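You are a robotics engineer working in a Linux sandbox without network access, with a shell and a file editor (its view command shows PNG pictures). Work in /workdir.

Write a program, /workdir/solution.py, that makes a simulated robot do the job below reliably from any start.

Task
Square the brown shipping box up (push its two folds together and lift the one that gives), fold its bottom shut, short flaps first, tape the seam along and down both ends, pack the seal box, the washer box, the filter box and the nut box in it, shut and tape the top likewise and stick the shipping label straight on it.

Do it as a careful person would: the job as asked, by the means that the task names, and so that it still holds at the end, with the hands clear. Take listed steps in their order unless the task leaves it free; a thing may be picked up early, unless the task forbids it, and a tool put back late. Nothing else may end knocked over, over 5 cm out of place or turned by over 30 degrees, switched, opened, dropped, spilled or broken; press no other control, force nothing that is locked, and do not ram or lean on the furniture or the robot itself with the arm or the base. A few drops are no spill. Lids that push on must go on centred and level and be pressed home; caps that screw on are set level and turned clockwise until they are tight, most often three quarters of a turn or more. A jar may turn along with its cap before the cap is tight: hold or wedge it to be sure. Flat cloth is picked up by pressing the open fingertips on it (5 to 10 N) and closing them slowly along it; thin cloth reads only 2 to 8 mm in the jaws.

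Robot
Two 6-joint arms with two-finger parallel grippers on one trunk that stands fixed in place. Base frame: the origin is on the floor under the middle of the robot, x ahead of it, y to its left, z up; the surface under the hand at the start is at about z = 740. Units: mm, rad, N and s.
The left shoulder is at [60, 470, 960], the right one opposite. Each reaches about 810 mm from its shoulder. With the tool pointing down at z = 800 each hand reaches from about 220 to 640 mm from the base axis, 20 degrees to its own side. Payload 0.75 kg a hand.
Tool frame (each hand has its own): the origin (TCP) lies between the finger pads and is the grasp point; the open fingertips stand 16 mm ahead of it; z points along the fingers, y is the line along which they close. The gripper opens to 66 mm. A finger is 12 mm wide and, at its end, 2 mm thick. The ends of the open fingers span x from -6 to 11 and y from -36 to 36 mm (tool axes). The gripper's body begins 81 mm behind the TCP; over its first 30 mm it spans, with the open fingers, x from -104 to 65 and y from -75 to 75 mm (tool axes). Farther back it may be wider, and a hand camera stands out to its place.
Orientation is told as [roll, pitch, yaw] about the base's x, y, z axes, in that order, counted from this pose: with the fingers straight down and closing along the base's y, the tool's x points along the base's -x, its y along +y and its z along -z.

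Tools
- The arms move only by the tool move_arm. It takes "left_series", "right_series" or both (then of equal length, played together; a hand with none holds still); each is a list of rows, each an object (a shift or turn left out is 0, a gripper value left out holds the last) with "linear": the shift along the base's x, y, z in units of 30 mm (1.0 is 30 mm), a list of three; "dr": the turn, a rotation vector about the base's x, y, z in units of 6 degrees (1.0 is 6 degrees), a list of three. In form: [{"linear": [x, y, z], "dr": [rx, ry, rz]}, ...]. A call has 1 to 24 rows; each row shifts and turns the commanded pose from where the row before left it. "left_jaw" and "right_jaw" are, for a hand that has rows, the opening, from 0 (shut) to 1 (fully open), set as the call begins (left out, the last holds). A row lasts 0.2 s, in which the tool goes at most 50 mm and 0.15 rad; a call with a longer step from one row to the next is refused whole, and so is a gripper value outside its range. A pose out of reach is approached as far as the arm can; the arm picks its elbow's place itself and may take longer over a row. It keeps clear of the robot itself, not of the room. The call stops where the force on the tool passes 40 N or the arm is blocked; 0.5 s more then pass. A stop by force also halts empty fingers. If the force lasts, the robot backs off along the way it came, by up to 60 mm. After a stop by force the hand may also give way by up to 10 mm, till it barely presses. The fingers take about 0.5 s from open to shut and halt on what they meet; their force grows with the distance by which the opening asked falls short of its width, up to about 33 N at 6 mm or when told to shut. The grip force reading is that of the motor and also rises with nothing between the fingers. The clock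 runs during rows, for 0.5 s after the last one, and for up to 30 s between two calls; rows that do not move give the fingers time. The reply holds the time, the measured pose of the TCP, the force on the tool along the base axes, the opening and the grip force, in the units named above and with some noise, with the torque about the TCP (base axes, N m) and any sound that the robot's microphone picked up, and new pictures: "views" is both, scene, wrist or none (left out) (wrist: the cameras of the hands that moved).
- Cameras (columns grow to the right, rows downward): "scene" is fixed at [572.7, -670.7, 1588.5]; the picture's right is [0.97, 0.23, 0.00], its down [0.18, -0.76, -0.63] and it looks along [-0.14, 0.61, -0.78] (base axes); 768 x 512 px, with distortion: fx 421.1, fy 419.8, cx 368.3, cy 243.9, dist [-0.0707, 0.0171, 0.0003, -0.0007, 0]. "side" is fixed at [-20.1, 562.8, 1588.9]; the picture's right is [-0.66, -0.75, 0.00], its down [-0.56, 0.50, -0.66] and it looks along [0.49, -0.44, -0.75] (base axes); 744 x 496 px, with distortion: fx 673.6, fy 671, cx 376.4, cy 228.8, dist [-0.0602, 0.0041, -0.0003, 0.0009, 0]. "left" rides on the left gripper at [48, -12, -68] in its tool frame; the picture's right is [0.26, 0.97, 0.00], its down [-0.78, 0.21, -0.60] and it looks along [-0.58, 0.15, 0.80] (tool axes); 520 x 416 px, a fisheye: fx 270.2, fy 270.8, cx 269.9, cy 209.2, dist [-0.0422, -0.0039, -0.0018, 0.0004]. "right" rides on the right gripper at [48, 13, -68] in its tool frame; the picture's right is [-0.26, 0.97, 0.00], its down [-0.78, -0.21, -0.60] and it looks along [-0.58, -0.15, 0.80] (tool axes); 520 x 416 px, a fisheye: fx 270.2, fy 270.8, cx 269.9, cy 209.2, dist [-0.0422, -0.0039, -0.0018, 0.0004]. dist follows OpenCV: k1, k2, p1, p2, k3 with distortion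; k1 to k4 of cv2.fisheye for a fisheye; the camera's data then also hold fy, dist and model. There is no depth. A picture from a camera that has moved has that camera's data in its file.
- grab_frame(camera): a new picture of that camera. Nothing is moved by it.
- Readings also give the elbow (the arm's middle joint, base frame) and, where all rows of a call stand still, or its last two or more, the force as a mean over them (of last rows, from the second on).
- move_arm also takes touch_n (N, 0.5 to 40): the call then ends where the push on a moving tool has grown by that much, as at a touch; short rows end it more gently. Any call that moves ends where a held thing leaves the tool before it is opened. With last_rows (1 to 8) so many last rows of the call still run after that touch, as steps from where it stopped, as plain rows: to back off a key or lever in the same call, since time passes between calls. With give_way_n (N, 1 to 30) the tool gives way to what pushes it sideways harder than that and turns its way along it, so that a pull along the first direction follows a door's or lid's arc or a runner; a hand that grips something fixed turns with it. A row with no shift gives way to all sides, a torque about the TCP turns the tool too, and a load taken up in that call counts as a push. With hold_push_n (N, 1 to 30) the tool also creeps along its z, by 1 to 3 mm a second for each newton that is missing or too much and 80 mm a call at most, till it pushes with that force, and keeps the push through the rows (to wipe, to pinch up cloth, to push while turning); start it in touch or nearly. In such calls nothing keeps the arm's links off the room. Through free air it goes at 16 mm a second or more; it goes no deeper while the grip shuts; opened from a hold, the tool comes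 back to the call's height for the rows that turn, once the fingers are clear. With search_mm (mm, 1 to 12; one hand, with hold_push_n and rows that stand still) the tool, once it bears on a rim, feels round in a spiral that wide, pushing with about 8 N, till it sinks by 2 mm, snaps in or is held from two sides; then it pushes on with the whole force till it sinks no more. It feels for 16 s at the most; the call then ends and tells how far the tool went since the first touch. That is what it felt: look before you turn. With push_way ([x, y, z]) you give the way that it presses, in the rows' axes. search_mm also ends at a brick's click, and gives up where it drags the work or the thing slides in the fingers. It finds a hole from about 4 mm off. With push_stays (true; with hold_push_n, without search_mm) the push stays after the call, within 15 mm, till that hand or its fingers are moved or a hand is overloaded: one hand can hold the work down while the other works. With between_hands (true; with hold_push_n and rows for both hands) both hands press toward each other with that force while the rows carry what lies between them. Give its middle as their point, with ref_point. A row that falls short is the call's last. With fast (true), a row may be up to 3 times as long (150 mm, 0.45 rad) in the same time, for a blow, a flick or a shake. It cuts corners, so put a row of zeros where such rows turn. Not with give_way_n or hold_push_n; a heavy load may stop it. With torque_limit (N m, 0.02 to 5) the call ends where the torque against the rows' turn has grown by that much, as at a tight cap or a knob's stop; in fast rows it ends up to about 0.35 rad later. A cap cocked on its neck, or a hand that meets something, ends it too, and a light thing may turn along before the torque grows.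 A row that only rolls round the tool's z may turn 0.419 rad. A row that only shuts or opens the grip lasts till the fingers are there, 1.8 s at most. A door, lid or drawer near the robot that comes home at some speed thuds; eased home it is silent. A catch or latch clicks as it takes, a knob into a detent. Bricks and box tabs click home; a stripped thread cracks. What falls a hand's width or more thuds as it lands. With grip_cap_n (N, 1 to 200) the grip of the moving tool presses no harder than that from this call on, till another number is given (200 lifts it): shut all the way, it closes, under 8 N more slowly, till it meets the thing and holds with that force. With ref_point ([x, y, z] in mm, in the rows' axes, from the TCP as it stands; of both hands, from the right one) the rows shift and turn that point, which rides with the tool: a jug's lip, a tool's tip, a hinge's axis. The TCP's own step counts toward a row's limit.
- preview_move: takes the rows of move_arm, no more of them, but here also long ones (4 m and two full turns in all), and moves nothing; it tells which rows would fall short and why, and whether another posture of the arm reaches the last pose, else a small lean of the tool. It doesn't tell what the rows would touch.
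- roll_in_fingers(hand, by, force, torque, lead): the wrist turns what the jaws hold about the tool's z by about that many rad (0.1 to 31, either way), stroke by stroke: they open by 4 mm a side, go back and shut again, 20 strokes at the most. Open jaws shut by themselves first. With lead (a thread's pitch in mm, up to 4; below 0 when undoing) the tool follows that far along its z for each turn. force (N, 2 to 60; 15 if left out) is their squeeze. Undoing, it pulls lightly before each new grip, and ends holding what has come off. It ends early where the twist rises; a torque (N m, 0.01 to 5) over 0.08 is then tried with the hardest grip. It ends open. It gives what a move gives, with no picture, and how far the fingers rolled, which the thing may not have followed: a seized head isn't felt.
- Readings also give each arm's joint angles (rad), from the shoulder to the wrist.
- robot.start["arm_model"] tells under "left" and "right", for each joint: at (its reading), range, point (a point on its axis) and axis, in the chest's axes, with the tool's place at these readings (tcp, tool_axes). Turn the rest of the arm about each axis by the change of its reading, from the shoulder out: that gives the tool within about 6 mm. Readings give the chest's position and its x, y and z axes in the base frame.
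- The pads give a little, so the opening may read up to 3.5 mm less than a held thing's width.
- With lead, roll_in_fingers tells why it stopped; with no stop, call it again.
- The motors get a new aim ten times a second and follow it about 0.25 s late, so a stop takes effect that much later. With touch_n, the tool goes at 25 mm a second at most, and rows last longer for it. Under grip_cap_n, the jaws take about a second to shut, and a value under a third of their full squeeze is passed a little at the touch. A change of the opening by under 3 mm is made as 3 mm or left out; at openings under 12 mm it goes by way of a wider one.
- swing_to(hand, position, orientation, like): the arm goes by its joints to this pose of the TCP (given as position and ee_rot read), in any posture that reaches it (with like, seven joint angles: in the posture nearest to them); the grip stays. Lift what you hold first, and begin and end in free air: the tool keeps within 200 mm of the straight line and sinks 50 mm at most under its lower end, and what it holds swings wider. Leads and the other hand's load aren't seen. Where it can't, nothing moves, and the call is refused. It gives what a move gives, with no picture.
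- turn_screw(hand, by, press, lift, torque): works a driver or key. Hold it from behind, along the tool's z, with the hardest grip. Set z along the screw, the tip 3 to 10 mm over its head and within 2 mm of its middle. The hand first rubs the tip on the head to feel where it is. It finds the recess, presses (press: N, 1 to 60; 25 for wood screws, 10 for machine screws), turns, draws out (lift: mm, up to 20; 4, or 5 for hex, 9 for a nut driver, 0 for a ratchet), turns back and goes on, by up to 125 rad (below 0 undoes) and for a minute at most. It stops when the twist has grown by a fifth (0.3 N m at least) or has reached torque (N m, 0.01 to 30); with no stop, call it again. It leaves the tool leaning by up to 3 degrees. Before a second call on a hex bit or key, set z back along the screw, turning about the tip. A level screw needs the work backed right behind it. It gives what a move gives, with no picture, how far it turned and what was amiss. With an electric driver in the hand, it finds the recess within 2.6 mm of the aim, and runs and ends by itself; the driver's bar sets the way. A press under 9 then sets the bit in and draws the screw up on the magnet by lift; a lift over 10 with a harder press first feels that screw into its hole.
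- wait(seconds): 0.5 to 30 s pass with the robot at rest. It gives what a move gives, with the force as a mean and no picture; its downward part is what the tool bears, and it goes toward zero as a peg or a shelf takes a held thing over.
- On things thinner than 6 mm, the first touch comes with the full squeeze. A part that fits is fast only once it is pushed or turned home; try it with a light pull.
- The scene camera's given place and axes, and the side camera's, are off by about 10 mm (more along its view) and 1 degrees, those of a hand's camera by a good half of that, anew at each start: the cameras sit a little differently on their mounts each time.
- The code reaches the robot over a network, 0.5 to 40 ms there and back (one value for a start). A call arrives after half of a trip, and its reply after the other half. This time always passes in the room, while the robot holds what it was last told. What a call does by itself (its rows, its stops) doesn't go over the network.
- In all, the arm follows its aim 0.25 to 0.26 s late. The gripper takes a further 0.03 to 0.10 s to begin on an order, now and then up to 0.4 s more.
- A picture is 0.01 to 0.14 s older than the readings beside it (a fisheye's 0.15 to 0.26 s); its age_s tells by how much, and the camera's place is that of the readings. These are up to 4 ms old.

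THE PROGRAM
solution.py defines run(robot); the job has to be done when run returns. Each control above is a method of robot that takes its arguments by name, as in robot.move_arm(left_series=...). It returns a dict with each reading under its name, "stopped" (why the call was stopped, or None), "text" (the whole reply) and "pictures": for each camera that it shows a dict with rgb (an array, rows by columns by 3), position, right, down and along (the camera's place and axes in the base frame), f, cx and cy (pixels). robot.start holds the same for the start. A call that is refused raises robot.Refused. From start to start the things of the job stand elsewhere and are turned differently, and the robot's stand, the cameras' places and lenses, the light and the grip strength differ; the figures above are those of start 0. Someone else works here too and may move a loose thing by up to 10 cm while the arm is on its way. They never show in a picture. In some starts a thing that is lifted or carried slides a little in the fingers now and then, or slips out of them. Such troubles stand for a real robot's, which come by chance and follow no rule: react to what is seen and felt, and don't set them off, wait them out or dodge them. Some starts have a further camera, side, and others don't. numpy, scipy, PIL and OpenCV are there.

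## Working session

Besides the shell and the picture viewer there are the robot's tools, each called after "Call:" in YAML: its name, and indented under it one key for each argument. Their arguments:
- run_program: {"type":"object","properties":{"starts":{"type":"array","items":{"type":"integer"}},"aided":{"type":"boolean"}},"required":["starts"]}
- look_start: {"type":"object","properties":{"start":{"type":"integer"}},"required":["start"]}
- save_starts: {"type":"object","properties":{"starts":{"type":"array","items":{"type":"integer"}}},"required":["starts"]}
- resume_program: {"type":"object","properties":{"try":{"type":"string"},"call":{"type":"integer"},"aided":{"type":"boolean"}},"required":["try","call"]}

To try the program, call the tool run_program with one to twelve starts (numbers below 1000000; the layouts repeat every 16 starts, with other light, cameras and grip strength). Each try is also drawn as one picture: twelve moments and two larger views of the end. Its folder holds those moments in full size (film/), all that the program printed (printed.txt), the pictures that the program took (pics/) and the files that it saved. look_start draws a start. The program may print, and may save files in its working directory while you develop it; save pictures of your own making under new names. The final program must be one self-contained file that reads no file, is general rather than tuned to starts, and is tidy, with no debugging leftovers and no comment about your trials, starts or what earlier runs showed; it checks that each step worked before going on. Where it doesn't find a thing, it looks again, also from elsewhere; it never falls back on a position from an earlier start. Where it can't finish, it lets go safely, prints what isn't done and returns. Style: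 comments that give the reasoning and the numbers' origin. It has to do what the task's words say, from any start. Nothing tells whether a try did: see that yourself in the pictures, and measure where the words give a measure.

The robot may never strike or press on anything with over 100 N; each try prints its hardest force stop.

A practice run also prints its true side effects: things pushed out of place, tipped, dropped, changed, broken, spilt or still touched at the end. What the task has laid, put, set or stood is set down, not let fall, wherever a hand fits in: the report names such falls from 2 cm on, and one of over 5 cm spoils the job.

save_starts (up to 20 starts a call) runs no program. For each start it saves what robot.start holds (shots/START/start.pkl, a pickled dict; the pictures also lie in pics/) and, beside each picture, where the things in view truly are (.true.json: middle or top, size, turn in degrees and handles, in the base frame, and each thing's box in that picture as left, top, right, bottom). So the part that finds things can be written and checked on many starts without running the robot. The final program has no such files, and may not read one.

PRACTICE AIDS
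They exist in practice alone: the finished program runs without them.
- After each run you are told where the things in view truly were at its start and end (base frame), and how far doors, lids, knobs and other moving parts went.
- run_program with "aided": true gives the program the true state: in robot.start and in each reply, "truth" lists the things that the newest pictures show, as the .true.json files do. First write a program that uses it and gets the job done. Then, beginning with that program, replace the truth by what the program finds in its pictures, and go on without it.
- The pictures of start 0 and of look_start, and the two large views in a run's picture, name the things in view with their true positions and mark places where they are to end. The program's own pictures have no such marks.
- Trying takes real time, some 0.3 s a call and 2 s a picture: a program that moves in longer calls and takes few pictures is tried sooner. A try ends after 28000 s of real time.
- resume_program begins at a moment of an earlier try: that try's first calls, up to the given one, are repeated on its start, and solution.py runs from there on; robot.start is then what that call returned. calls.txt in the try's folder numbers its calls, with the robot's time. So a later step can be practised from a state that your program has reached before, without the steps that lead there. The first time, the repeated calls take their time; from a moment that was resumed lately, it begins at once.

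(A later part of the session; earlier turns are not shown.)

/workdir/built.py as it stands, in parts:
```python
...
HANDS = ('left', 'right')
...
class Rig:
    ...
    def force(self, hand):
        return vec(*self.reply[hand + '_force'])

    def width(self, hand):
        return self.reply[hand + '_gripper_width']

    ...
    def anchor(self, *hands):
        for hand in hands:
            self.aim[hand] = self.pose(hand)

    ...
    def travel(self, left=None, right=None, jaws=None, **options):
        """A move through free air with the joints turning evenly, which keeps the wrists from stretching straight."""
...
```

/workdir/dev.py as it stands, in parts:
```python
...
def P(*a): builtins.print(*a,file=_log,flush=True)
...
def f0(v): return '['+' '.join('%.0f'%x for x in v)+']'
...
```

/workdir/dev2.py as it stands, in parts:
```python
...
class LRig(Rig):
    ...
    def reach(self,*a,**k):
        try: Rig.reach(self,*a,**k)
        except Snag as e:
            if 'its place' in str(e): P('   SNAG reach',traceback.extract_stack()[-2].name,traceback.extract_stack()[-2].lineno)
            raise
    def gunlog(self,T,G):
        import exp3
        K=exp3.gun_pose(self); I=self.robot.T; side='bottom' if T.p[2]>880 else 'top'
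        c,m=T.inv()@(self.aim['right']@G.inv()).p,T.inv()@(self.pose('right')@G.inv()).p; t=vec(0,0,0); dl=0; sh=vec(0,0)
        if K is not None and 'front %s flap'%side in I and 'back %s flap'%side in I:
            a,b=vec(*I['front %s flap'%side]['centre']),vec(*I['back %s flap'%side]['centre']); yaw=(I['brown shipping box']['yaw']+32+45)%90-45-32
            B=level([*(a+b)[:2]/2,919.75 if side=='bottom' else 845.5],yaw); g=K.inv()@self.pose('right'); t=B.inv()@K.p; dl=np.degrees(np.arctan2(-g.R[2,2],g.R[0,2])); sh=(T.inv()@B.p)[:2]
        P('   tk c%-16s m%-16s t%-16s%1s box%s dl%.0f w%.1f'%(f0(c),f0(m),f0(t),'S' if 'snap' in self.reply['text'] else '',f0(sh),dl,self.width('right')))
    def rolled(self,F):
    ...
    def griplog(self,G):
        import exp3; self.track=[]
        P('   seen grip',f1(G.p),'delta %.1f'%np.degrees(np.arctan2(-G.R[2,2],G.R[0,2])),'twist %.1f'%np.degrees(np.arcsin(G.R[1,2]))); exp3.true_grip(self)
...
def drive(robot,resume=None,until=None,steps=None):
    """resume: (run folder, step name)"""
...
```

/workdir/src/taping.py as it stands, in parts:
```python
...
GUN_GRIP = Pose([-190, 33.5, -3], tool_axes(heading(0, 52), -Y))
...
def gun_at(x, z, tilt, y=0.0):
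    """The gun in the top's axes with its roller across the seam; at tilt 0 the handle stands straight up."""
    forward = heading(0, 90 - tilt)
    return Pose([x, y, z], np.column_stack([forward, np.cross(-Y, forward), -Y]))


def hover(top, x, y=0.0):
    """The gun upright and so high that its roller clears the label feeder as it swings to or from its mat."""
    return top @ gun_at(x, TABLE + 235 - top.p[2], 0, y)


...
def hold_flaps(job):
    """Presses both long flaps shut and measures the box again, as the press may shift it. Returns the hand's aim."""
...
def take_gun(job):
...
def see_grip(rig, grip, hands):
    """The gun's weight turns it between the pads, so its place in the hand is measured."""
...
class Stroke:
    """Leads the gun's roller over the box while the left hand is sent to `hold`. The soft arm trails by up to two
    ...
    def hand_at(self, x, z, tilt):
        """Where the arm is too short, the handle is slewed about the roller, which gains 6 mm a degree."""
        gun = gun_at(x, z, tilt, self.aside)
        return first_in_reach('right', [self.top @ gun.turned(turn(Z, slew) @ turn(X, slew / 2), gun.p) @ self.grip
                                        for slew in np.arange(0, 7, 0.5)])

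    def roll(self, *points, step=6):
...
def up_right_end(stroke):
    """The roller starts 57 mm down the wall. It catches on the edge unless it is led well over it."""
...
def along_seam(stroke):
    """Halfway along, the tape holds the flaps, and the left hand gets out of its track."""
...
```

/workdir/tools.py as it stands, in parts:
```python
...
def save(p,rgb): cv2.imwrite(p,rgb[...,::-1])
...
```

```bash
cd /workdir; cat > tmp/tk.py <<'E'
import glob,re,sys,numpy as np
def strips(pre):
  for f in sorted(glob.glob('/workdir/runs/%s*/log.txt'%pre)):
    L=open(f).read().split('\n'); cur=[]; top=None; grip=None
    for l in L:
        if l.startswith('   top') and not cur: top=l[7:]
        if 'seen grip' in l: grip=l
        m=re.search(r'tk c\[(.*?)\] +m\[(.*?)\] +t\[(.*?)\] *(S?) +box\[(.*?)\] dl(-?\d+) w([\d.]+)',l)
        if m: cur.append(dict(c=np.array(m[1].split(),int),m=np.array(m[2].split(),int),t=np.array(m[3].split(),int),S=m[4],box=np.array(m[5].split(),int),dl=int(m[6]),w=float(m[7])))
        if l.startswith('tape '):
            if cur: yield f.split('/')[-2],top,grip,cur,l[5:].split()
            cur=[]
if __name__=='__main__':
  for run,top,grip,cur,res in strips(sys.argv[1]):
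    k=[i for i,p in enumerate(cur) if p['c'][0]<-135]
    if not k: print(run,'short',res); continue
    k=k[0]
    print(run[9:],top.split()[2][:3],res[1],'|',' '.join('%4d,%3d,%3d%1s'%(*p['t'],p['S']) for p in cur[k-1:k+6]),'| m',' '.join('%4d,%3d,%3d'%(*p['m'],) for p in cur[k+1:k+3]),'dl',cur[k+2]['dl'],'S' in [p['S'] for p in cur[k+6:]])
E
python3 tmp/tk.py 102
```

```text
194 917 ##### | -120, -1,  4  -140,  3,  7  -126,  2,-16  -125,  4,-19  -125,  2,-39  -127,  5,-59  -126,  5,-74  | m -126,  1,-10 -120,  1, -8 dl 49 True
194 843 ##### | -119, -3,  4  -137,  3, 11  -126,  0,-17  -125, -1,-19  -126,  0,-39  -126,  1,-59S -127,  0,-75  | m -124,  1,-12 -119,  1,-10 dl 51 True
196 917 ##### | -122,  2,  4  -138,  5,  9  -127,  4,-18  -127,  5,-22  -127,  7,-40  -127,  7,-61  -127,  6,-75  | m -127,  2,-11 -120,  1,-10 dl 49 True
196 843 ##### | -117,  3,  8  -135,  7, 10  -125,  4,-15  -126,  3,-18  -125,  4,-40  -125,  5,-58S -125,  5,-73  | m -125,  0, -9 -119,  0, -6 dl 48 True
198 917 ##### | -109, -7, 10  -140, -2, -2  -126, -2,-17  -127,  4,-27  -126,  1,-51  -128,  2,-71  -128,  2,-79  | m -125,  4, -8 -114,  3, -7 dl 38 True
198 917 ##### | -125, -9,  1  -143, -2,  0  -125, -6, -5  -127, -2,-18  -128,  0,-47  -127,  1,-65  -126, -1,-76  | m -123,  3,  2 -114,  0, -2 dl 38 False
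198 843 ----- | -105,  0, 10  -129,  5,  8  -125, -1,-20  -126, -2,-30  -125, -2,-46  -125, -4,-68  -126, -4,-82  | m -127,  0,-12 -113,  0,-10 dl 41 True
198 843 ----- | -108, -5, 10  -139,  0,  0  -125, -5,-17  -126, -2,-25  -126, -1,-44  -126,  0,-64  -125,  0,-79  | m -124, -1,-12 -114,  0,-10 dl 38 False
198 843 ----- | -106, -3, 11  -135,  1,  3  -126, -5,-17  -126,  1,-26  -127,  3,-45  -126,  1,-64  -126,  1,-79  | m -125,  0,-12 -114,  0,-11 dl 35 False
198 843 ----- | -107, -2, 11  -136, -1,  3  -125, -4,-17  -125, -3,-25  -124, -1,-42  -126, -2,-63  -126, -2,-78  | m -124,  0,-12 -113,  1, -9 dl 39 False
199 917 ##### | -114, -1, 11  -140,  7,  4  -126, -1,-19  -128,  6,-26  -127,  3,-51  -127,  3,-69  -127,  4,-81  | m -127,  1,-12 -116,  2, -9 dl 38 True
199 844 ##### | -118, -1,  5  -136,  9, 10  -125,  2,-14  -126, -1,-21  -126,  0,-41  -126,  3,-62S -124,  0,-76  | m -125,  0,-10 -116,  1, -7 dl 50 True
200 917 ##### | -121,  3,  5  -140,  9, 13  -127,  8,-17  -126, 11,-19S -127, 10,-42  -126,  8,-59  -126, 10,-74  | m -126,  1,-13 -118,  3, -9 dl 45 True
200 917 ##### | -121,  0,  5  -142,  6, 10  -126,  3,-15  -125,  5,-18  -127,  6,-38  -127,  5,-57  -126,  4,-71  | m -124,  2,-11 -118,  2,-10 dl 46 True
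200 917 ##### | -121,  6,  6S -140, 12, 11  -125,  9,-12  -127, 10,-17  -125,  9,-36  -127,  7,-56  -127,  7,-72  | m -123,  2,-10 -116,  2, -8 dl 47 True
200 843 ----- | -119, 26,  9  -136, 27, 16  -127, 27,-13  -128, 29,-18  -127, 29,-37  -126, 28,-57  -128, 27,-72  | m -125,  2,-10 -118,  3, -8 dl 40 False
200 843 ##### | -120,  0,  4  -139, 10, 10  -124,  4,-14  -125,  6,-17  -126,  8,-37  -127,  7,-59S -126,  7,-73  | m -125,  2,-11 -119,  3, -8 dl 47 True
200 843 ##### | -126, -3, -1  -143, -1, -2  -126, -1,-15  -125,  0,-20  -125,  1,-37  -125,  3,-59  -125,  5,-73  | m -122,  1,-11 -116,  2,-10 dl 47 False
201 917 ##### | -111, -3, 11  -140, -1,  2  -127, -3,-15  -126,  3,-20  -126,  2,-44  -127,  4,-61  -126,  3,-76  | m -124,  3,-11 -113,  2, -8 dl 38 True
201 843 ----- | -110, -5, 10  -136,  2,  2  -125, -4,-12  -125, -2,-18  -125, -3,-40  -125, -2,-60  -125, -1,-74  | m -125,  0, -9 -116,  0, -7 dl 39 False
201 843 ##### | -108, -6, 10  -134, -2,  4  -126, -5, -6  -125, -1,-14  -125, -2,-34  -126, -2,-55S -126, -3,-69  | m -125,  3, -3 -112,  3, -1 dl 39 True
202 917 ##### | -125, -4,  0  -142,  3,  4  -127, -1,-17  -125, -1,-18  -126,  2,-39  -128,  0,-60  -125,  2,-74  | m -125,  2,-10 -120,  0, -7 dl 51 True
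202 843 ----- | -124, -2, -1  -140,  7,  2  -126,  2,-15  -126,  0,-18  -127,  3,-38  -125,  3,-57S -126,  2,-72  | m -122,  1,-10 -117,  1, -8 dl 40 True
202 843 ##### | -119,  7,  5  -136, 15, 12  -127,  6,-18  -126,  7,-20  -126, 10,-39  -126,  8,-59S -126,  7,-75  | m -124,  0,-11 -121,  1,-10 dl 40 True
203 917 ##### | -126, -9, -3  -144,  1,  2  -125, -3,-17  -127,  2,-24  -126, -3,-47  -126,  1,-63  -126, -1,-78  | m -121,  2, -9 -112,  2, -7 dl 39 True
203 844 ----- | -103, -4, 12  -139,  1, -1  -126, -3,-17  -126,  3,-25  -127,  2,-45  -126,  4,-64  -126,  4,-77  | m -122,  1,-10 -112,  1, -9 dl 36 True
203 844 ----- | -109, -6, 11  -138,  2,  5  -126, -2,-17  -126,  3,-24  -125, -1,-44  -125,  2,-63  -125,  3,-78  | m -123,  2,-12 -111,  2, -9 dl 37 False
203 844 ----- | -109, -4, 11  -140,  1,  2  -126, -3,-16  -127,  2,-22  -126,  2,-43  -125,  1,-61  -125,  2,-77  | m -123,  1,-10 -112,  1, -8 dl 38 False
203 844 ----- | -119,  0,  9S -135,  9, 20  -124,  1,-16  -126,  2,-27  -124,  1,-45  -126,  2,-66  -125,  1,-79  | m -123,  1,-12 -110,  1,-10 dl 39 False
205 918 ##### | -113,  3, 11  -137,  7, 10  -126,  2,-16  -125,  6,-19  -127,  5,-40  -125,  2,-59  -125,  2,-76  | m -128,  1,-10 -119,  2, -8 dl 49 True
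205 844 ##### | -116, -1,  8  -135,  6, 11  -124, -1,-13  -126,  2,-18  -126,  0,-39  -125,  0,-59  -124,  1,-75  | m -125,  0,-10 -117,  2, -7 dl 52 True
206 917 ##### | -112, -1, 11  -138,  0,  8  -126, -1,-19  -127,  1,-27  -127,  1,-49  -127,  2,-67  -129,  2,-79  | m -125,  1,-11 -114,  2, -8 dl 40 True
206 843 ----- | -124,-10, -1  -140,  1,  5  -126, -6,-15  -125, -1,-22  -125, -1,-42  -126, -3,-64  -126, -3,-79  | m -124,  0, -9 -113,  2, -7 dl 41 False
206 843 ----- | -108,  3, 11  -136,  4,  4  -126,  2,-16  -126,  3,-25  -125,  3,-44  -126,  4,-64  -127,  2,-80  | m -124,  1,-11 -114,  2, -9 dl 44 False
206 843 ----- | -110,  0, 10  -137,  3,  2  -127, -2,-16  -125,  1,-24  -125,  4,-43  -125,  1,-62  -125,  3,-79  | m -123, -1,-10 -112,  1, -9 dl 39 False
206 843 ----- | -118,  0,  6  -138,  3, 11  -126,  1,-10  -125,  3,-16  -125,  1,-36  -124,  4,-56  -124,  1,-72  | m -124,  1, -5 -114,  1, -3 dl 40 True
207 917 ----- | -126, -6, -3  -143,  5,  2  -125, -3,-15  -127,  2,-25  -124, -1,-47  -125,  0,-63  -126,  1,-78  | m -122,  1,-11 -111,  2, -9 dl 39 False
207 917 ----- | -119,  6,  8  -139, 11,  9  -126,  6,-19  -127,  8,-27  -128,  8,-48  -126,  6,-66  -125,  6,-77  | m -124,  2,-11 -114,  1, -9 dl 39 True
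207 917 ----- | -121,  2,  5  -140,  9, 13  -126,  6,-14  -126,  9,-21  -125,  7,-41  -125,  5,-60  -126,  5,-76  | m -124,  3, -7 -112,  3, -4 dl 38 True
207 917 ----- | -113, -2, 11  -142,  3,  2  -125,  0,-16  -125,  6,-24  -125,  5,-50  -127,  6,-64  -126,  4,-78  | m -123,  3,-10 -113,  3, -8 dl 36 False
```

```bash
cd /workdir; python3 - <<'E'
s=open('dev2.py').read()
s=s.replace("""        P('   tk c%-16s m%-16s t%-16s%1s box%s dl%.0f w%.1f'%(f0(c),f0(m),f0(t),'S' if 'snap' in self.reply['text'] else '',f0(sh),dl,self.width('right')))""",
"""        heard=''.join(l[7:] for l in self.reply['text'].split('\\n') if l.startswith('heard')); tilt=0 if K is None else np.degrees(np.arctan2((T.R.T@K.R[:,0])[0],-K.R[2,0]))
        P('   tk c%-16s m%-16s t%-16s%1s box%s dl%.0f w%.1f tilt%.0f F%s %s'%(f0(c),f0(m),f0(t),'S' if 'snap' in self.reply['text'] else '',f0(sh),dl,self.width('right'),tilt,f0(T.R.T@self.force('right')),heard))""")
open('dev2.py','w').write(s)
E
cat > solution.py <<'E'
import sys
sys.path.insert(0,'/workdir')
from dev2 import *
from taping import *
def exp(job):
    rig=job.rig; hold=hold_flaps(job); take_gun(job)
    rig.travel(right=[hover(job.box.top, 160) @ GUN_GRIP, job.box.top @ gun_at(160, -20, 0) @ GUN_GRIP])
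    grip=see_grip(rig,GUN_GRIP,HANDS); rig.griplog(grip); rig.anchor('right')
    s=Stroke(job,grip,hold); up_right_end(s); along_seam(s)
    for x,tilt in ((-96,53),(-78,53),(-96,62)):
        P('variant',x,tilt)
        s.aside=2.0; s.roll((-143,2,tilt)); s.aside=2.0
        with suppress(Snag): rig.reach(right=s.hand_at(-143,-3,tilt),step=6)
        s.roll((-115,-3,tilt),(x,0,tilt),(x,-25,tilt),(x,-45,tilt),(x,-60,tilt),(-150,-50,tilt))
        rig.robot.grab_frame(camera='side')
def run(robot):
    drive(robot,resume=('097_start167','tape1'),steps=[('tape1',exp)],until='end')
E
```

```text
(no output)
```

Call:
resume_program:
  try: "097_start167"
  call: 208
  aided: true

```text
start 167: the program ran to its end; ended at 413 s after 80 calls; force stops 0; side effects: ct gun is still touched; ct carton back bottom is still touched; picture: runs/103_start167/film.png
truly, at the start (base frame, mm): brown shipping box middle [420.0, 195.0, 742.0], turned -105.0 degrees; seal box middle [434.0, 447.0, 764.0], turned 92.0 degrees; brown shipping box inside top [377.0, 206.0, 818.0], turned -105.0 degrees; washer box middle [334.0, 447.0, 766.0], turned 87.0 degrees; filter box middle [434.0, 577.0, 763.0], turned 89.0 degrees; nut box middle [334.0, 577.0, 765.0], turned 93.0 degrees; shipping label middle [459.0, -371.0, 821.0], turned -88.0 degrees; brown shipping box back bottom flap middle [296.0, 73.0, 751.0], turned to 0.0 degrees (shut 90.0, open 0.0); brown shipping box back wall middle [381.0, 50.0, 751.0], turned to 178.0 degrees (shut 90.0, open 0.0); brown shipping box back top flap middle [467.0, 27.0, 751.0], turned to 0.0 degrees (shut 90.0, open 0.0); brown shipping box front bottom flap middle [334.0, 218.0, 742.0], turned to 0.0 degrees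 (shut 90.0, open 0.0); brown shipping box left bottom flap middle [347.0, 251.0, 748.0], turned to 0.0 degrees (shut 90.0, open 0.0); brown shipping box left wall middle [429.0, 229.0, 748.0], turned to 2.0 degrees (shut 90.0, open 0.0); brown shipping box front top flap middle [506.0, 172.0, 742.0], turned to 0.0 degrees (shut 90.0, open 0.0); red tape gun middle [415.0, -237.0, 775.0], turned 2.0 degrees; order board middle [384.0, 507.0, 743.0], turned 0.0 degrees
truly, at the end (base frame, mm): brown shipping box middle [333.0, -84.0, 866.0], turned -35.0 degrees; seal box middle [434.0, 447.0, 764.0], turned 92.0 degrees; brown shipping box inside top [377.0, -21.0, 911.0], turned -35.0 degrees; washer box middle [334.0, 447.0, 766.0], turned 87.0 degrees; filter box middle [434.0, 577.0, 763.0], turned 89.0 degrees; nut box middle [334.0, 577.0, 765.0], turned 93.0 degrees; shipping label middle [459.0, -371.0, 821.0], turned -88.0 degrees; brown shipping box left bottom flap middle [318.0, 18.0, 913.0], turned to 90.0 degrees (shut 90.0, open 0.0); red tape gun middle [176.0, 120.0, 971.0], turned -30.0 degrees; brown shipping box back bottom flap middle [404.0, 7.0, 917.0], turned to 90.3 degrees (shut 90.0, open 0.0); brown shipping box left wall middle [288.0, 42.0, 866.0], turned to 87.5 degrees (shut 90.0, open 0.0); brown shipping box back wall middle [426.0, 38.0, 866.0], turned to 92.5 degrees (shut 90.0, open 0.0); brown shipping box front bottom flap middle [355.0, -52.0, 917.0], turned to 90.2 degrees (shut 90.0, open 0.0); brown shipping box right bottom flap middle [441.0, -64.0, 913.0], turned to 90.0 degrees (shut 90.0, open 0.0); brown shipping box left top flap middle [288.0, 42.0, 781.0], turned to 0.0 degrees (shut 90.0, open 0.0); brown shipping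 box back top flap middle [426.0, 37.0, 778.0], turned to 1.3 degrees (shut 90.0, open 0.0)
truly, parts that move: brown shipping box back bottom flap turns from 90 (shut) to 0 (open) degrees: 0 at the start, 0 to 90.3 on the way, 90.3 at the end; brown shipping box back wall turns from 90 (shut) to 0 (open) degrees: 178 at the start, 92.5 to 178 on the way, 92.5 at the end; brown shipping box back top flap turns from 90 (shut) to 0 (open) degrees: 0 at the start, -0.6 to 1.3 on the way, 1.3 at the end; brown shipping box front bottom flap turns from 90 (shut) to 0 (open) degrees: 0 at the start, 0 to 90.3 on the way, 90.2 at the end; brown shipping box left bottom flap turns from 90 (shut) to 0 (open) degrees: 0 at the start, 0 to 90.1 on the way, 90 at the end; brown shipping box left wall turns from 90 (shut) to 0 (open) degrees: 2 at the start, 2 to 87.5 on the way, 87.5 at the end; brown shipping box front top flap turns from 90 (shut) to 0 (open) degrees: 0 at the start, 0 to 2.5 on the way, 1.3 at the end; brown shipping box right bottom flap turns from 90 (shut) to 0 (open) degrees: 90 at the start, 90 to 90 on the way, 90 at the end
```

```bash
cd /workdir; grep -E "tk|variant|STOP|SHORT|Error" runs/103*/log.txt | cut -c1-130; ls runs/103*/pics | grep side | grep png
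```

```text
   tk c[110 0 -57]      m[127 -1 -55]     t[126 1 -56]       box[-7 -2] dl45 w21.6 tilt1 F[8 13 -3] 
   tk c[78 1 -57]       m[113 -1 -53]     t[125 -1 -56]      box[-7 -2] dl45 w22.5 tilt6 F[10 11 -2] 
   tk c[78 2 -35]       m[111 2 -30]      t[126 5 -33]       box[-7 -2] dl44 w22.7 tilt7 F[6 -1 -9] rip
   tk c[90 2 -15]       m[111 3 -9]       t[126 7 -13]       box[-7 -2] dl44 w22.7 tilt6 F[0 -11 -8] rip
   tk c[100 2 12]       m[102 7 20]       t[104 13 17]       box[-7 -2] dl44 w21.6 tilt1 F[-4 -11 -10] 
   tk c[92 -0 18]       m[92 5 21]        t[93 10 18]        box[-7 -2] dl44 w21.6 tilt5 F[4 12 0] 
   tk c[80 -1 -3]       m[84 8 14]        t[83 11 11]        box[-7 -2] dl45 w21.6 tilt10 F[2 9 5] rip
   tk c[40 -7 -6]       m[46 3 15]        t[47 7 11]         box[-7 -2] dl44 w21.6 tilt16 F[1 8 3] rip
   tk c[-10 -7 -6]      m[0 4 15]         t[-0 8 11]         box[-7 -2] dl44 w21.6 tilt21 F[4 -6 -2] rip
   tk c[-50 -8 -8]      m[-42 4 16]       t[-40 6 11]        box[-9 -3] dl44 w21.6 tilt27 F[4 -6 -2] rip
   tk c[-95 -9 -8]      m[-88 3 16]       t[-85 4 11]        box[-9 -3] dl44 w21.6 tilt37 F[6 -8 -2] rip, rip
   tk c[-125 -9 -6]     m[-127 -1 6]      t[-125 0 1]        box[-8 -3] dl44 w21.6 tilt46 F[9 -10 -7] rip
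variant -96 53
   tk c[-143 2 2]       m[-145 11 10]     t[-142 12 5]       box[-8 -3] dl44 w21.6 tilt54 F[13 -12 -7] 
   tk c[-115 2 -3]      m[-127 2 -11]     t[-128 4 -18]      box[-8 -3] dl43 w21.6 tilt51 F[-15 14 -2] 
   tk c[-96 2 0]        m[-120 2 -8]      t[-126 3 -20]      box[-7 -2] dl43 w22.1 tilt49 F[-16 12 -2] rip
   tk c[-96 2 -25]      m[-116 0 -31]     t[-128 12 -46]     box[-7 -2] dl40 w22.5 tilt46 F[-8 3 -1] rip
   tk c[-96 3 -45]      m[-116 1 -44]     t[-128 13 -61]   S box[-7 -2] dl40 w22.5 tilt46 F[-6 -0 -0] snap
   tk c[-96 3 -60]      m[-116 1 -59]     t[-127 14 -75]     box[-7 -2] dl40 w22.5 tilt46 F[-6 -0 -0] 
   tk c[-150 4 -50]     m[-146 4 -48]     t[-160 18 -65]     box[-7 -2] dl39 w22.7 tilt47 F[13 -12 -6] 
variant -78 53
   tk c[-143 2 2]       m[-143 4 -2]      t[-156 17 -18]     box[-7 -2] dl40 w22.5 tilt48 F[-2 1 -8] 
   tk c[-115 2 -3]      m[-117 1 -8]      t[-128 14 -24]     box[-7 -2] dl40 w22.5 tilt48 F[-13 14 -3] 
   tk c[-78 2 0]        m[-113 -0 -6]     t[-128 13 -23]     box[-6 -2] dl39 w22.7 tilt45 F[-18 12 -3] rip
   tk c[-78 3 -25]      m[-111 6 -15]     t[-127 9 -32]    S box[-5 0] dl42 w22.9 tilt46 F[-15 7 6] snap
   tk c[-78 2 -45]      m[-110 -1 -41]    t[-127 5 -59]      box[-4 1] dl41 w22.9 tilt44 F[-8 1 2] 
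   tk c[-78 3 -60]      m[-111 -1 -56]    t[-127 6 -73]      box[-4 1] dl42 w22.9 tilt45 F[-7 -0 1] 
   tk c[-150 4 -50]     m[-148 -0 -47]    t[-164 6 -66]      box[-4 1] dl42 w22.9 tilt47 F[12 -12 -5] 
variant -96 62
   tk c[-143 2 2]       m[-143 2 4]       t[-158 10 -16]     box[-4 1] dl41 w22.9 tilt55 F[14 -12 -5] 
   tk c[-115 2 -3]      m[-113 2 -13]     t[-128 10 -34]     box[-4 1] dl41 w22.9 tilt56 F[-15 15 -4] 
   tk c[-96 2 0]        m[-112 1 -12]     t[-128 9 -32]      box[-4 1] dl41 w22.9 tilt55 F[-16 13 -5] rip
   tk c[-96 2 -25]      m[-112 -0 -30]    t[-126 5 -49]      box[-4 1] dl42 w22.9 tilt55 F[-7 3 -1] rip
   tk c[-96 3 -45]      m[-112 -1 -48]    t[-127 4 -68]      box[-4 1] dl42 w22.9 tilt54 F[-6 1 0] 
   tk c[-96 4 -60]      m[-112 0 -62]     t[-126 5 -82]      box[-4 1] dl42 w22.9 tilt55 F[-5 -0 -0] 
   tk c[-150 5 -50]     m[-145 1 -50]     t[-160 9 -70]      box[-4 1] dl41 w22.9 tilt56 F[9 -9 -4] 
304_side.png
316_side.png
326_side.png
```

```bash
cd /workdir; ls; ls src; wc -l src/*; cat src/taping.py
```

```text
__pycache__
brief
build
built.py
ck
dev.py
dev2.py
exp1.py
exp2.py
exp3.py
exp4.py
exp5.py
last
old
pics
py
runs
shots
show.py
show4.py
solution.py
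src
stack.py
start0
states
tmp
tools.py
__pycache__
boxwork.py
closing.py
geo.py
goods.py
head.txt
labelling.py
main.py
motion.py
packing.py
seeing.py
shapes.py
squaring.py
taping.py
turning.py
vision.py
      0 src/__pycache__
     55 src/boxwork.py
    183 src/closing.py
    154 src/geo.py
     43 src/goods.py
      7 src/head.txt
    127 src/labelling.py
     37 src/main.py
    203 src/motion.py
    133 src/packing.py
    175 src/seeing.py
     79 src/shapes.py
    247 src/squaring.py
    270 src/taping.py
    133 src/turning.py
    261 src/vision.py
   2107 total
from closing import *

# The gun's axes: origin in the roller's middle, x away from the handle, y towards the roll, z along the axles.
GUN_GRIP = Pose([-190, 33.5, -3], tool_axes(heading(0, 52), -Y))
SHUT, SPRUNG = [90, 90, 90, 90], [90, 90, 52, 52]


def gun_at(x, z, tilt, y=0.0):
    """The gun in the top's axes with its roller across the seam; at tilt 0 the handle stands straight up."""
    forward = heading(0, 90 - tilt)
    return Pose([x, y, z], np.column_stack([forward, np.cross(-Y, forward), -Y]))


def hover(top, x, y=0.0):
    """The gun upright and so high that its roller clears the label feeder as it swings to or from its mat."""
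    return top @ gun_at(x, TABLE + 235 - top.p[2], 0, y)


def straddle(z, x=-82.0):
    """Open fingertips on both long flaps, astride the seam at the left end."""
    return tip_pose(vec(x, 0, z + 2.7), hand_axes(0, 63), TIP)


def side_hold(z):
    """Shut fingertips on the far flap, clear of the tape's track."""
    return tip_pose(vec(-75, 60, z), hand_axes(-60, 48, -90), TIP)


def hold_flaps(job):
    """Presses both long flaps shut and measures the box again, as the press may shift it. Returns the hand's aim."""
    rig, box = job.rig, job.box
    rig.travel(left=box.top @ straddle(95), jaws={'left': 66})
    rig.reach(left=box.top @ straddle(58))
    for z, force in ((25, 6), (0, 12)):
        rig.move(left=rig.loaded('left', box.top @ straddle(z), (-force * Z, TIP)), step=6)
    rig.note('held')
    hold = rig.aim['left']
    see_box(job, SHUT, hands=['right'])
    return hold


def gun_way(gun, grip):
    """From high up to just above the grip. Straight ahead of the shoulder the wrist would pass through its
    stretched posture on the way down, so for a gun that lies there the way begins farther left."""
    aside = max(0, -375 - gun.p[1]) * Y
    return [(gun @ grip).shifted(shift) for shift in (aside + 150 * Z, aside + 55 * Z, 55 * Z)]


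def holds_gun(rig):
    """The handle is 21 mm thick, and reads more where it has twisted between the pads."""
    return 15 < rig.width('right') < 40 and rig.reply['right_grip_force'] > 15


def grasp_gun(job):
    rig, way = job.rig, gun_way(job.gun, GUN_GRIP)
    rig.travel(right=way[0])
    rig.reach(right=way[1:], step=20)
    fit, gun = fit_gun(rig.look('right'), job.gun)
    rig.seen('the tape gun', None, fit)
    if fit.quality < 0.45 or apart(gun, job.gun)[0] > 15:
        raise Snag('the tape gun is not where it was')
    job.gun, grip = gun, gun @ GUN_GRIP
    rig.reach(right=grip.shifted(35 * Z), jaws={'right': 55})
    rig.reach(right=grip, step=10)
    rig.move(jaws={'right': 0}, rest=4, grip_cap_n=200)
    if job.idle and (job.home is None or apart(gun, job.idle)[0] > 25):
        # Where someone else has put the gun is where it belongs from then on.
        job.home = gun
    job.idle = None
    rig.move(right=way[-1], step=12)
    if not holds_gun(rig):
        raise Snag('the tape gun is not between the fingers')
    rig.move(right=way[1::-1], step=20)


def leave_gun(job):
    rig = job.rig
    rig.anchor('right')
    rig.move(jaws={'right': 50}, rest=3)
    rig.move(right=gun_way(job.gun, GUN_GRIP)[::-1], step=20)


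def take_gun(job):
    for _ in range(5):
        job.gun = see_gun(job.rig, job.gun, 300)
        try:
            return grasp_gun(job)
        except Snag:
            if holds_gun(job.rig):
                return
            leave_gun(job)
    raise Trouble('the tape gun could not be taken')


def see_grip(rig, grip, hands):
    """The gun's weight turns it between the pads, so its place in the hand is measured."""
    views = rig.look(*hands)
    handle = rig.pose('right') @ grip.inv() @ Pose(GUN_GRIP.p)
    parts = [(p - GUN_GRIP.p, yaw, half) for p, yaw, half in GUN + [TAPE_RUN]]
    fit = locate(views, [view.warm() for view in views], rigid(parts, handle),
                 [[0, 0, 0, 0, droop, 0] for droop in (0, -6, 6, -12)], [5, 1, 5, 2, 8, 1.5], np.zeros(6), enough=0.8)
    rig.seen('the grip', views, fit)
    return Pose(GUN_GRIP.p) @ adjusted(handle, fit.x).inv() @ rig.pose('right') if fit.found >= 15 else grip


class Stroke:
    """Leads the gun's roller over the box while the left hand is sent to `hold`. The soft arm trails by up to two
    centimetres under the tape's pull, so the readings are used to keep the roller on the seam."""

    def __init__(self, job, grip, hold):
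        self.rig, self.top, self.grip, self.hold, self.aside = job.rig, job.box.top, grip, hold, 0.0

    def roller(self):
        return self.top.inv() @ (self.rig.pose('right') @ self.grip.inv()).p

    def hand_at(self, x, z, tilt):
        """Where the arm is too short, the handle is slewed about the roller, which gains 6 mm a degree."""
        gun = gun_at(x, z, tilt, self.aside)
        return first_in_reach('right', [self.top @ gun.turned(turn(Z, slew) @ turn(X, slew / 2), gun.p) @ self.grip
                                        for slew in np.arange(0, 7, 0.5)])

    def roll(self, *points, step=6):
        for point in points:
            # With the tape stuck on, a stop by force must not end the stroke.
            with suppress(Snag):
                if apart(self.rig.aim['left'], self.hold)[0] > 3:
                    self.rig.move(left=self.hold, step=6)
                self.rig.move(right=self.hand_at(*point), step=step)
            self.rig.gunlog(self.top, self.grip)
            if not holds_gun(self.rig):
                raise Snag('the tape gun has left the fingers')
            self.aside = np.clip(self.aside + 0.4 * (2 - self.roller()[1]), -15, 15)


def up_right_end(stroke):
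    """The roller starts 57 mm down the wall. It catches on the edge unless it is led well over it."""
    stroke.rig.reach(right=stroke.hand_at(148, -57, 0))
    stroke.roll((110, -57, 0), (78, -57, 0), (78, -35, 0), (90, -15, 0), (100, 12, 0))
    for more in range(5):
        stroke.roll((92 - 4 * more, 18 + 3 * more, 5))
        if stroke.roller()[0] < 100:
            return
    raise Snag('the roller does not get over the edge')


def along_seam(stroke):
    """Halfway along, the tape holds the flaps, and the left hand gets out of its track."""
    rig, top = stroke.rig, stroke.top
    stroke.roll((80, -3, 10))
    stroke.aside -= 3
    stroke.roll((40, -6, 15), (-10, -6, 20))
    rig.move(left=top @ straddle(25, -95), step=8)
    rig.anchor('left')
    rig.move(left=top @ side_hold(30), jaws={'left': 0})
    rig.reach(left=top @ side_hold(15))
    stroke.hold = rig.loaded('left', top @ side_hold(0), (-9 * Z, TIP))
    stroke.roll((-50, -8, 25), (-95, -8, 35), (-125, -6, 45))


def down_left_end(stroke):
    """Past the edge the roller hangs free, and is brought to the very top of the wall before it presses on it."""
    stroke.aside = 2.0
    stroke.roll((-143, 2, 53))
    stroke.aside = 2.0
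    with suppress(Snag):
        stroke.rig.reach(right=stroke.hand_at(-143, -3, 53), step=6)
    stroke.roll((-115, -3, 53), (-96, 0, 53), (-96, -25, 53))
    if stroke.roller()[2] > -14:
        raise Snag('the roller is not on the end wall')
    stroke.roll((-96, -45, 53), (-96, -60, 53), (-150, -60, 45))
    stroke.roll((-155, -20, 35), (-150, 30, 30), (-140, 75, 20), step=15)


def lay_tape(job, grip, hold):
    rig, top, stroke = job.rig, job.box.top, Stroke(job, grip, hold)
    try:
        up_right_end(stroke)
        along_seam(stroke)
        down_left_end(stroke)
        rig.move(right=top @ gun_at(-60, 75, 10, -60) @ grip, left=top @ side_hold(80).shifted(vec(-20, 40, 0)), step=20)
    except Snag:
        rig.rise(rig.aim['right'].p[2] + 75 - stroke.roller()[2], 'right')
        rig.rise(top.p[2] + 100, 'left')


def return_gun(job, grip):
    """From anywhere at the height of `hover` back to where the gun was first taken. The arm cannot fold much closer
    than to a gun whose roller lies at x = 550."""
    rig, job.gun = job.rig, job.home.shifted(np.clip(555 - job.home.p[0], 0, 15) * X)
    rig.travel(right=gun_way(job.gun, grip)[0])
    grip = see_grip(rig, grip, ['right'])
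    rig.reach(right=gun_way(job.gun, grip)[1:], step=20)
    rig.reach(right=(job.gun @ grip).shifted(2 * Z), step=8)
    leave_gun(job)


def stow_gun(job):
    """Sees to it that the gun lies in its place, whatever has become of it."""
    rig = job.rig
    for _ in range(4):
        try:
            if holds_gun(rig):
                rig.rise(TABLE + 235, 'right')
                return_gun(job, GUN_GRIP)
            job.gun = see_gun(rig, job.gun, 300)
            distance, angle = apart(job.gun, job.home or job.gun)
            if job.idle or distance < 32 and angle < 12:
                job.idle = job.idle or job.gun
                return
            take_gun(job)
        except Snag:
            rig.anchor('right')
    raise Trouble('the tape gun could not be put back')


def tape_track(view, stations, across):
    """For each station, how far beside it the tape's middle runs; nan where there is no tape. The tape is 48 mm wide
    and more orange than the board on both sides of it."""
    offsets = np.arange(-66, 67, 2.0)
    tint = sample(view.red - view.blue, view.project(stations[:, None] + offsets[:, None] * across))
    middles = np.arange(-30, 31, 2.0)
    away = offsets[:, None] - middles
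    band, left, right = (part / part.sum(0) for part in (np.abs(away) < 23, np.abs(away + 31) < 6, np.abs(away - 31) < 6))
    contrast = tint @ band - np.maximum(tint @ left, tint @ right)
    return np.where(contrast.max(1) > 0.1, middles[contrast.argmax(1)], np.nan)


def taped(views, top, stations):
    """For each station on the seam's line, whether a picture shows tape that laps it by 8 mm a side."""
    return np.any([np.abs(tape_track(view, top @ stations, top.R[:, 1])) <= 16 for view in views], 0)


SEAM = np.arange(-100, 101, 20.0)[:, None] * X


def tape_missing(job):
    """The number of places without tape, of eleven on the seam and five on the upper 42 mm of each end."""
    rig, top = job.rig, see_box(job, SHUT, SPRUNG).top
    views = rig.views
    rig.travel(left=vantage('left', top @ vec(-HALF_L, 0, -30), 240, -32, 64), right=top @ Pose([185, -30, 90], hand_axes(120, 64)))
    found = [taped(views + rig.look(*HANDS), top, SEAM)]
    for hand, view in zip(HANDS, rig.views):
        found.append(taped([view], top, -SIDE[hand] * HALF_L * X - np.arange(14, 43, 7.0)[:, None] * Z))
    rig.note('tape', *[''.join('#' if v else '-' for v in f) for f in found])
    return int(np.sum(~np.concatenate(found)))


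def run_tape(job):
    rig = job.rig
    hold = hold_flaps(job)
    take_gun(job)
    rig.travel(right=[hover(job.box.top, 160) @ GUN_GRIP, job.box.top @ gun_at(160, -20, 0) @ GUN_GRIP])
    grip = see_grip(rig, GUN_GRIP, HANDS)
    rig.griplog(grip)
    rig.anchor('right')
    lay_tape(job, grip, hold)
    if holds_gun(rig):
        rig.travel(right=hover(job.box.top, 140, -100) @ grip)
        return_gun(job, grip)


def tape_seam(job):
    """A strip that has run off the seam or broken off is gone over with another."""
    for allowed in (0, 0, 2, 2):
        with suppress(Snag):
            run_tape(job)
        stow_gun(job)
        if tape_missing(job) <= allowed:
            return
    raise Trouble('the tape does not cover the seam and its ends')wc: src/__pycache__: Is a directory
```

```bash
cd /workdir; cat solution.py; cat runs/103_start167/printed.txt | tail -60; ls runs/103_start167/pics | tail -20
```

```text
import sys
sys.path.insert(0,'/workdir')
from dev2 import *
from taping import *
def exp(job):
    rig=job.rig; hold=hold_flaps(job); take_gun(job)
    rig.travel(right=[hover(job.box.top, 160) @ GUN_GRIP, job.box.top @ gun_at(160, -20, 0) @ GUN_GRIP])
    grip=see_grip(rig,GUN_GRIP,HANDS); rig.griplog(grip); rig.anchor('right')
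    s=Stroke(job,grip,hold); up_right_end(s); along_seam(s)
    for x,tilt in ((-96,53),(-78,53),(-96,62)):
        P('variant',x,tilt)
        s.aside=2.0; s.roll((-143,2,tilt)); s.aside=2.0
        with suppress(Snag): rig.reach(right=s.hand_at(-143,-3,tilt),step=6)
        s.roll((-115,-3,tilt),(x,0,tilt),(x,-25,tilt),(x,-45,tilt),(x,-60,tilt),(-150,-50,tilt))
        rig.robot.grab_frame(camera='side')
def run(robot):
    drive(robot,resume=('097_start167','tape1'),steps=[('tape1',exp)],until='end')
250_right.json
250_right.png
253_right.json
253_right.png
259_right.json
259_right.png
270_left.json
270_left.png
271_right.json
271_right.png
304_side.json
304_side.png
316_side.json
316_side.png
326_side.json
326_side.png
```

```bash
cd /workdir; cat runs/103_start167/log.txt | tail -60 | cut -c1-260; python3 -c "
from PIL import Image
ims=[Image.open(f'runs/103_start167/pics/{n}_side.png') for n in (304,316,326)]
print(ims[0].size)
ims=[i.crop((200,100,600,400)).resize((800,600),Image.LANCZOS) for i in ims]
o=Image.new('RGB',(1600,1200))
for k,i in enumerate(ims): o.paste(i,((k%2)*800,(k//2)*600))
o.save('tmp/v.png')"
```

```text
=== tape1 t301 n1
held l e[4 -6 29] F[-2 -1 26] r e[2 5 5] F[-3 -2 -4] [328 -83 866] y-35.0 t90 c88 bb=90 fb=90 lb=90 rb=90 ft=2
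  see#1 the box q0.92 n161 [2 -0 -0 1 0 0 93 81 85 87 91] | [328 -83 866] y-35.0 t90 c87 bb=90 fb=90 lb=90 rb=90 ft=2
   top [382.0 -25.5 917.3] -35.7
  see#2 the tape gun q0.77 n63 [1 2 0 0 0 0] | 
  see#3 the tape gun q0.63 n43 [0 2 0 0 0 -0] | [415 -237 775] y2.0 t0
  see#4 the grip q0.56 n55 [1 -0 -2 1 7 1] | 
   seen grip [-191.2 33.8 -1.4] delta 45.3 twist -1.3
   grip p [-189.4 40.6 1.2] delta 45.1 twist 0.4 w 21.6
   tk c[110 0 -57]      m[127 -1 -55]     t[126 1 -56]       box[-7 -2] dl45 w21.6 tilt1 F[8 13 -3] 
   tk c[78 1 -57]       m[113 -1 -53]     t[125 -1 -56]      box[-7 -2] dl45 w22.5 tilt6 F[10 11 -2] 
   tk c[78 2 -35]       m[111 2 -30]      t[126 5 -33]       box[-7 -2] dl44 w22.7 tilt7 F[6 -1 -9] rip
   tk c[90 2 -15]       m[111 3 -9]       t[126 7 -13]       box[-7 -2] dl44 w22.7 tilt6 F[0 -11 -8] rip
   tk c[100 2 12]       m[102 7 20]       t[104 13 17]       box[-7 -2] dl44 w21.6 tilt1 F[-4 -11 -10] 
   tk c[92 -0 18]       m[92 5 21]        t[93 10 18]        box[-7 -2] dl44 w21.6 tilt5 F[4 12 0] 
   tk c[80 -1 -3]       m[84 8 14]        t[83 11 11]        box[-7 -2] dl45 w21.6 tilt10 F[2 9 5] rip
   tk c[40 -7 -6]       m[46 3 15]        t[47 7 11]         box[-7 -2] dl44 w21.6 tilt16 F[1 8 3] rip
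   tk c[-10 -7 -6]      m[0 4 15]         t[-0 8 11]         box[-7 -2] dl44 w21.6 tilt21 F[4 -6 -2] rip
   tk c[-50 -8 -8]      m[-42 4 16]       t[-40 6 11]        box[-9 -3] dl44 w21.6 tilt27 F[4 -6 -2] rip
   tk c[-95 -9 -8]      m[-88 3 16]       t[-85 4 11]        box[-9 -3] dl44 w21.6 tilt37 F[6 -8 -2] rip, rip
   tk c[-125 -9 -6]     m[-127 -1 6]      t[-125 0 1]        box[-8 -3] dl44 w21.6 tilt46 F[9 -10 -7] rip
variant -96 53
   tk c[-143 2 2]       m[-145 11 10]     t[-142 12 5]       box[-8 -3] dl44 w21.6 tilt54 F[13 -12 -7] 
   tk c[-115 2 -3]      m[-127 2 -11]     t[-128 4 -18]      box[-8 -3] dl43 w21.6 tilt51 F[-15 14 -2] 
   tk c[-96 2 0]        m[-120 2 -8]      t[-126 3 -20]      box[-7 -2] dl43 w22.1 tilt49 F[-16 12 -2] rip
   tk c[-96 2 -25]      m[-116 0 -31]     t[-128 12 -46]     box[-7 -2] dl40 w22.5 tilt46 F[-8 3 -1] rip
   tk c[-96 3 -45]      m[-116 1 -44]     t[-128 13 -61]   S box[-7 -2] dl40 w22.5 tilt46 F[-6 -0 -0] snap
   tk c[-96 3 -60]      m[-116 1 -59]     t[-127 14 -75]     box[-7 -2] dl40 w22.5 tilt46 F[-6 -0 -0] 
   tk c[-150 4 -50]     m[-146 4 -48]     t[-160 18 -65]     box[-7 -2] dl39 w22.7 tilt47 F[13 -12 -6] 
variant -78 53
   tk c[-143 2 2]       m[-143 4 -2]      t[-156 17 -18]     box[-7 -2] dl40 w22.5 tilt48 F[-2 1 -8] 
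   tk c[-115 2 -3]      m[-117 1 -8]      t[-128 14 -24]     box[-7 -2] dl40 w22.5 tilt48 F[-13 14 -3] 
   tk c[-78 2 0]        m[-113 -0 -6]     t[-128 13 -23]     box[-6 -2] dl39 w22.7 tilt45 F[-18 12 -3] rip
   tk c[-78 3 -25]      m[-111 6 -15]     t[-127 9 -32]    S box[-5 0] dl42 w22.9 tilt46 F[-15 7 6] snap
   tk c[-78 2 -45]      m[-110 -1 -41]    t[-127 5 -59]      box[-4 1] dl41 w22.9 tilt44 F[-8 1 2] 
   tk c[-78 3 -60]      m[-111 -1 -56]    t[-127 6 -73]      box[-4 1] dl42 w22.9 tilt45 F[-7 -0 1] 
   tk c[-150 4 -50]     m[-148 -0 -47]    t[-164 6 -66]      box[-4 1] dl42 w22.9 tilt47 F[12 -12 -5] 
variant -96 62
   tk c[-143 2 2]       m[-143 2 4]       t[-158 10 -16]     box[-4 1] dl41 w22.9 tilt55 F[14 -12 -5] 
   tk c[-115 2 -3]      m[-113 2 -13]     t[-128 10 -34]     box[-4 1] dl41 w22.9 tilt56 F[-15 15 -4] 
   tk c[-96 2 0]        m[-112 1 -12]     t[-128 9 -32]      box[-4 1] dl41 w22.9 tilt55 F[-16 13 -5] rip
   tk c[-96 2 -25]      m[-112 -0 -30]    t[-126 5 -49]      box[-4 1] dl42 w22.9 tilt55 F[-7 3 -1] rip
   tk c[-96 3 -45]      m[-112 -1 -48]    t[-127 4 -68]      box[-4 1] dl42 w22.9 tilt54 F[-6 1 0] 
   tk c[-96 4 -60]      m[-112 0 -62]     t[-126 5 -82]      box[-4 1] dl42 w22.9 tilt55 F[-5 -0 -0] 
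   tk c[-150 5 -50]     m[-145 1 -50]     t[-160 9 -70]      box[-4 1] dl41 w22.9 tilt56 F[9 -9 -4] 
=== end t413 n80
(744, 496)
```

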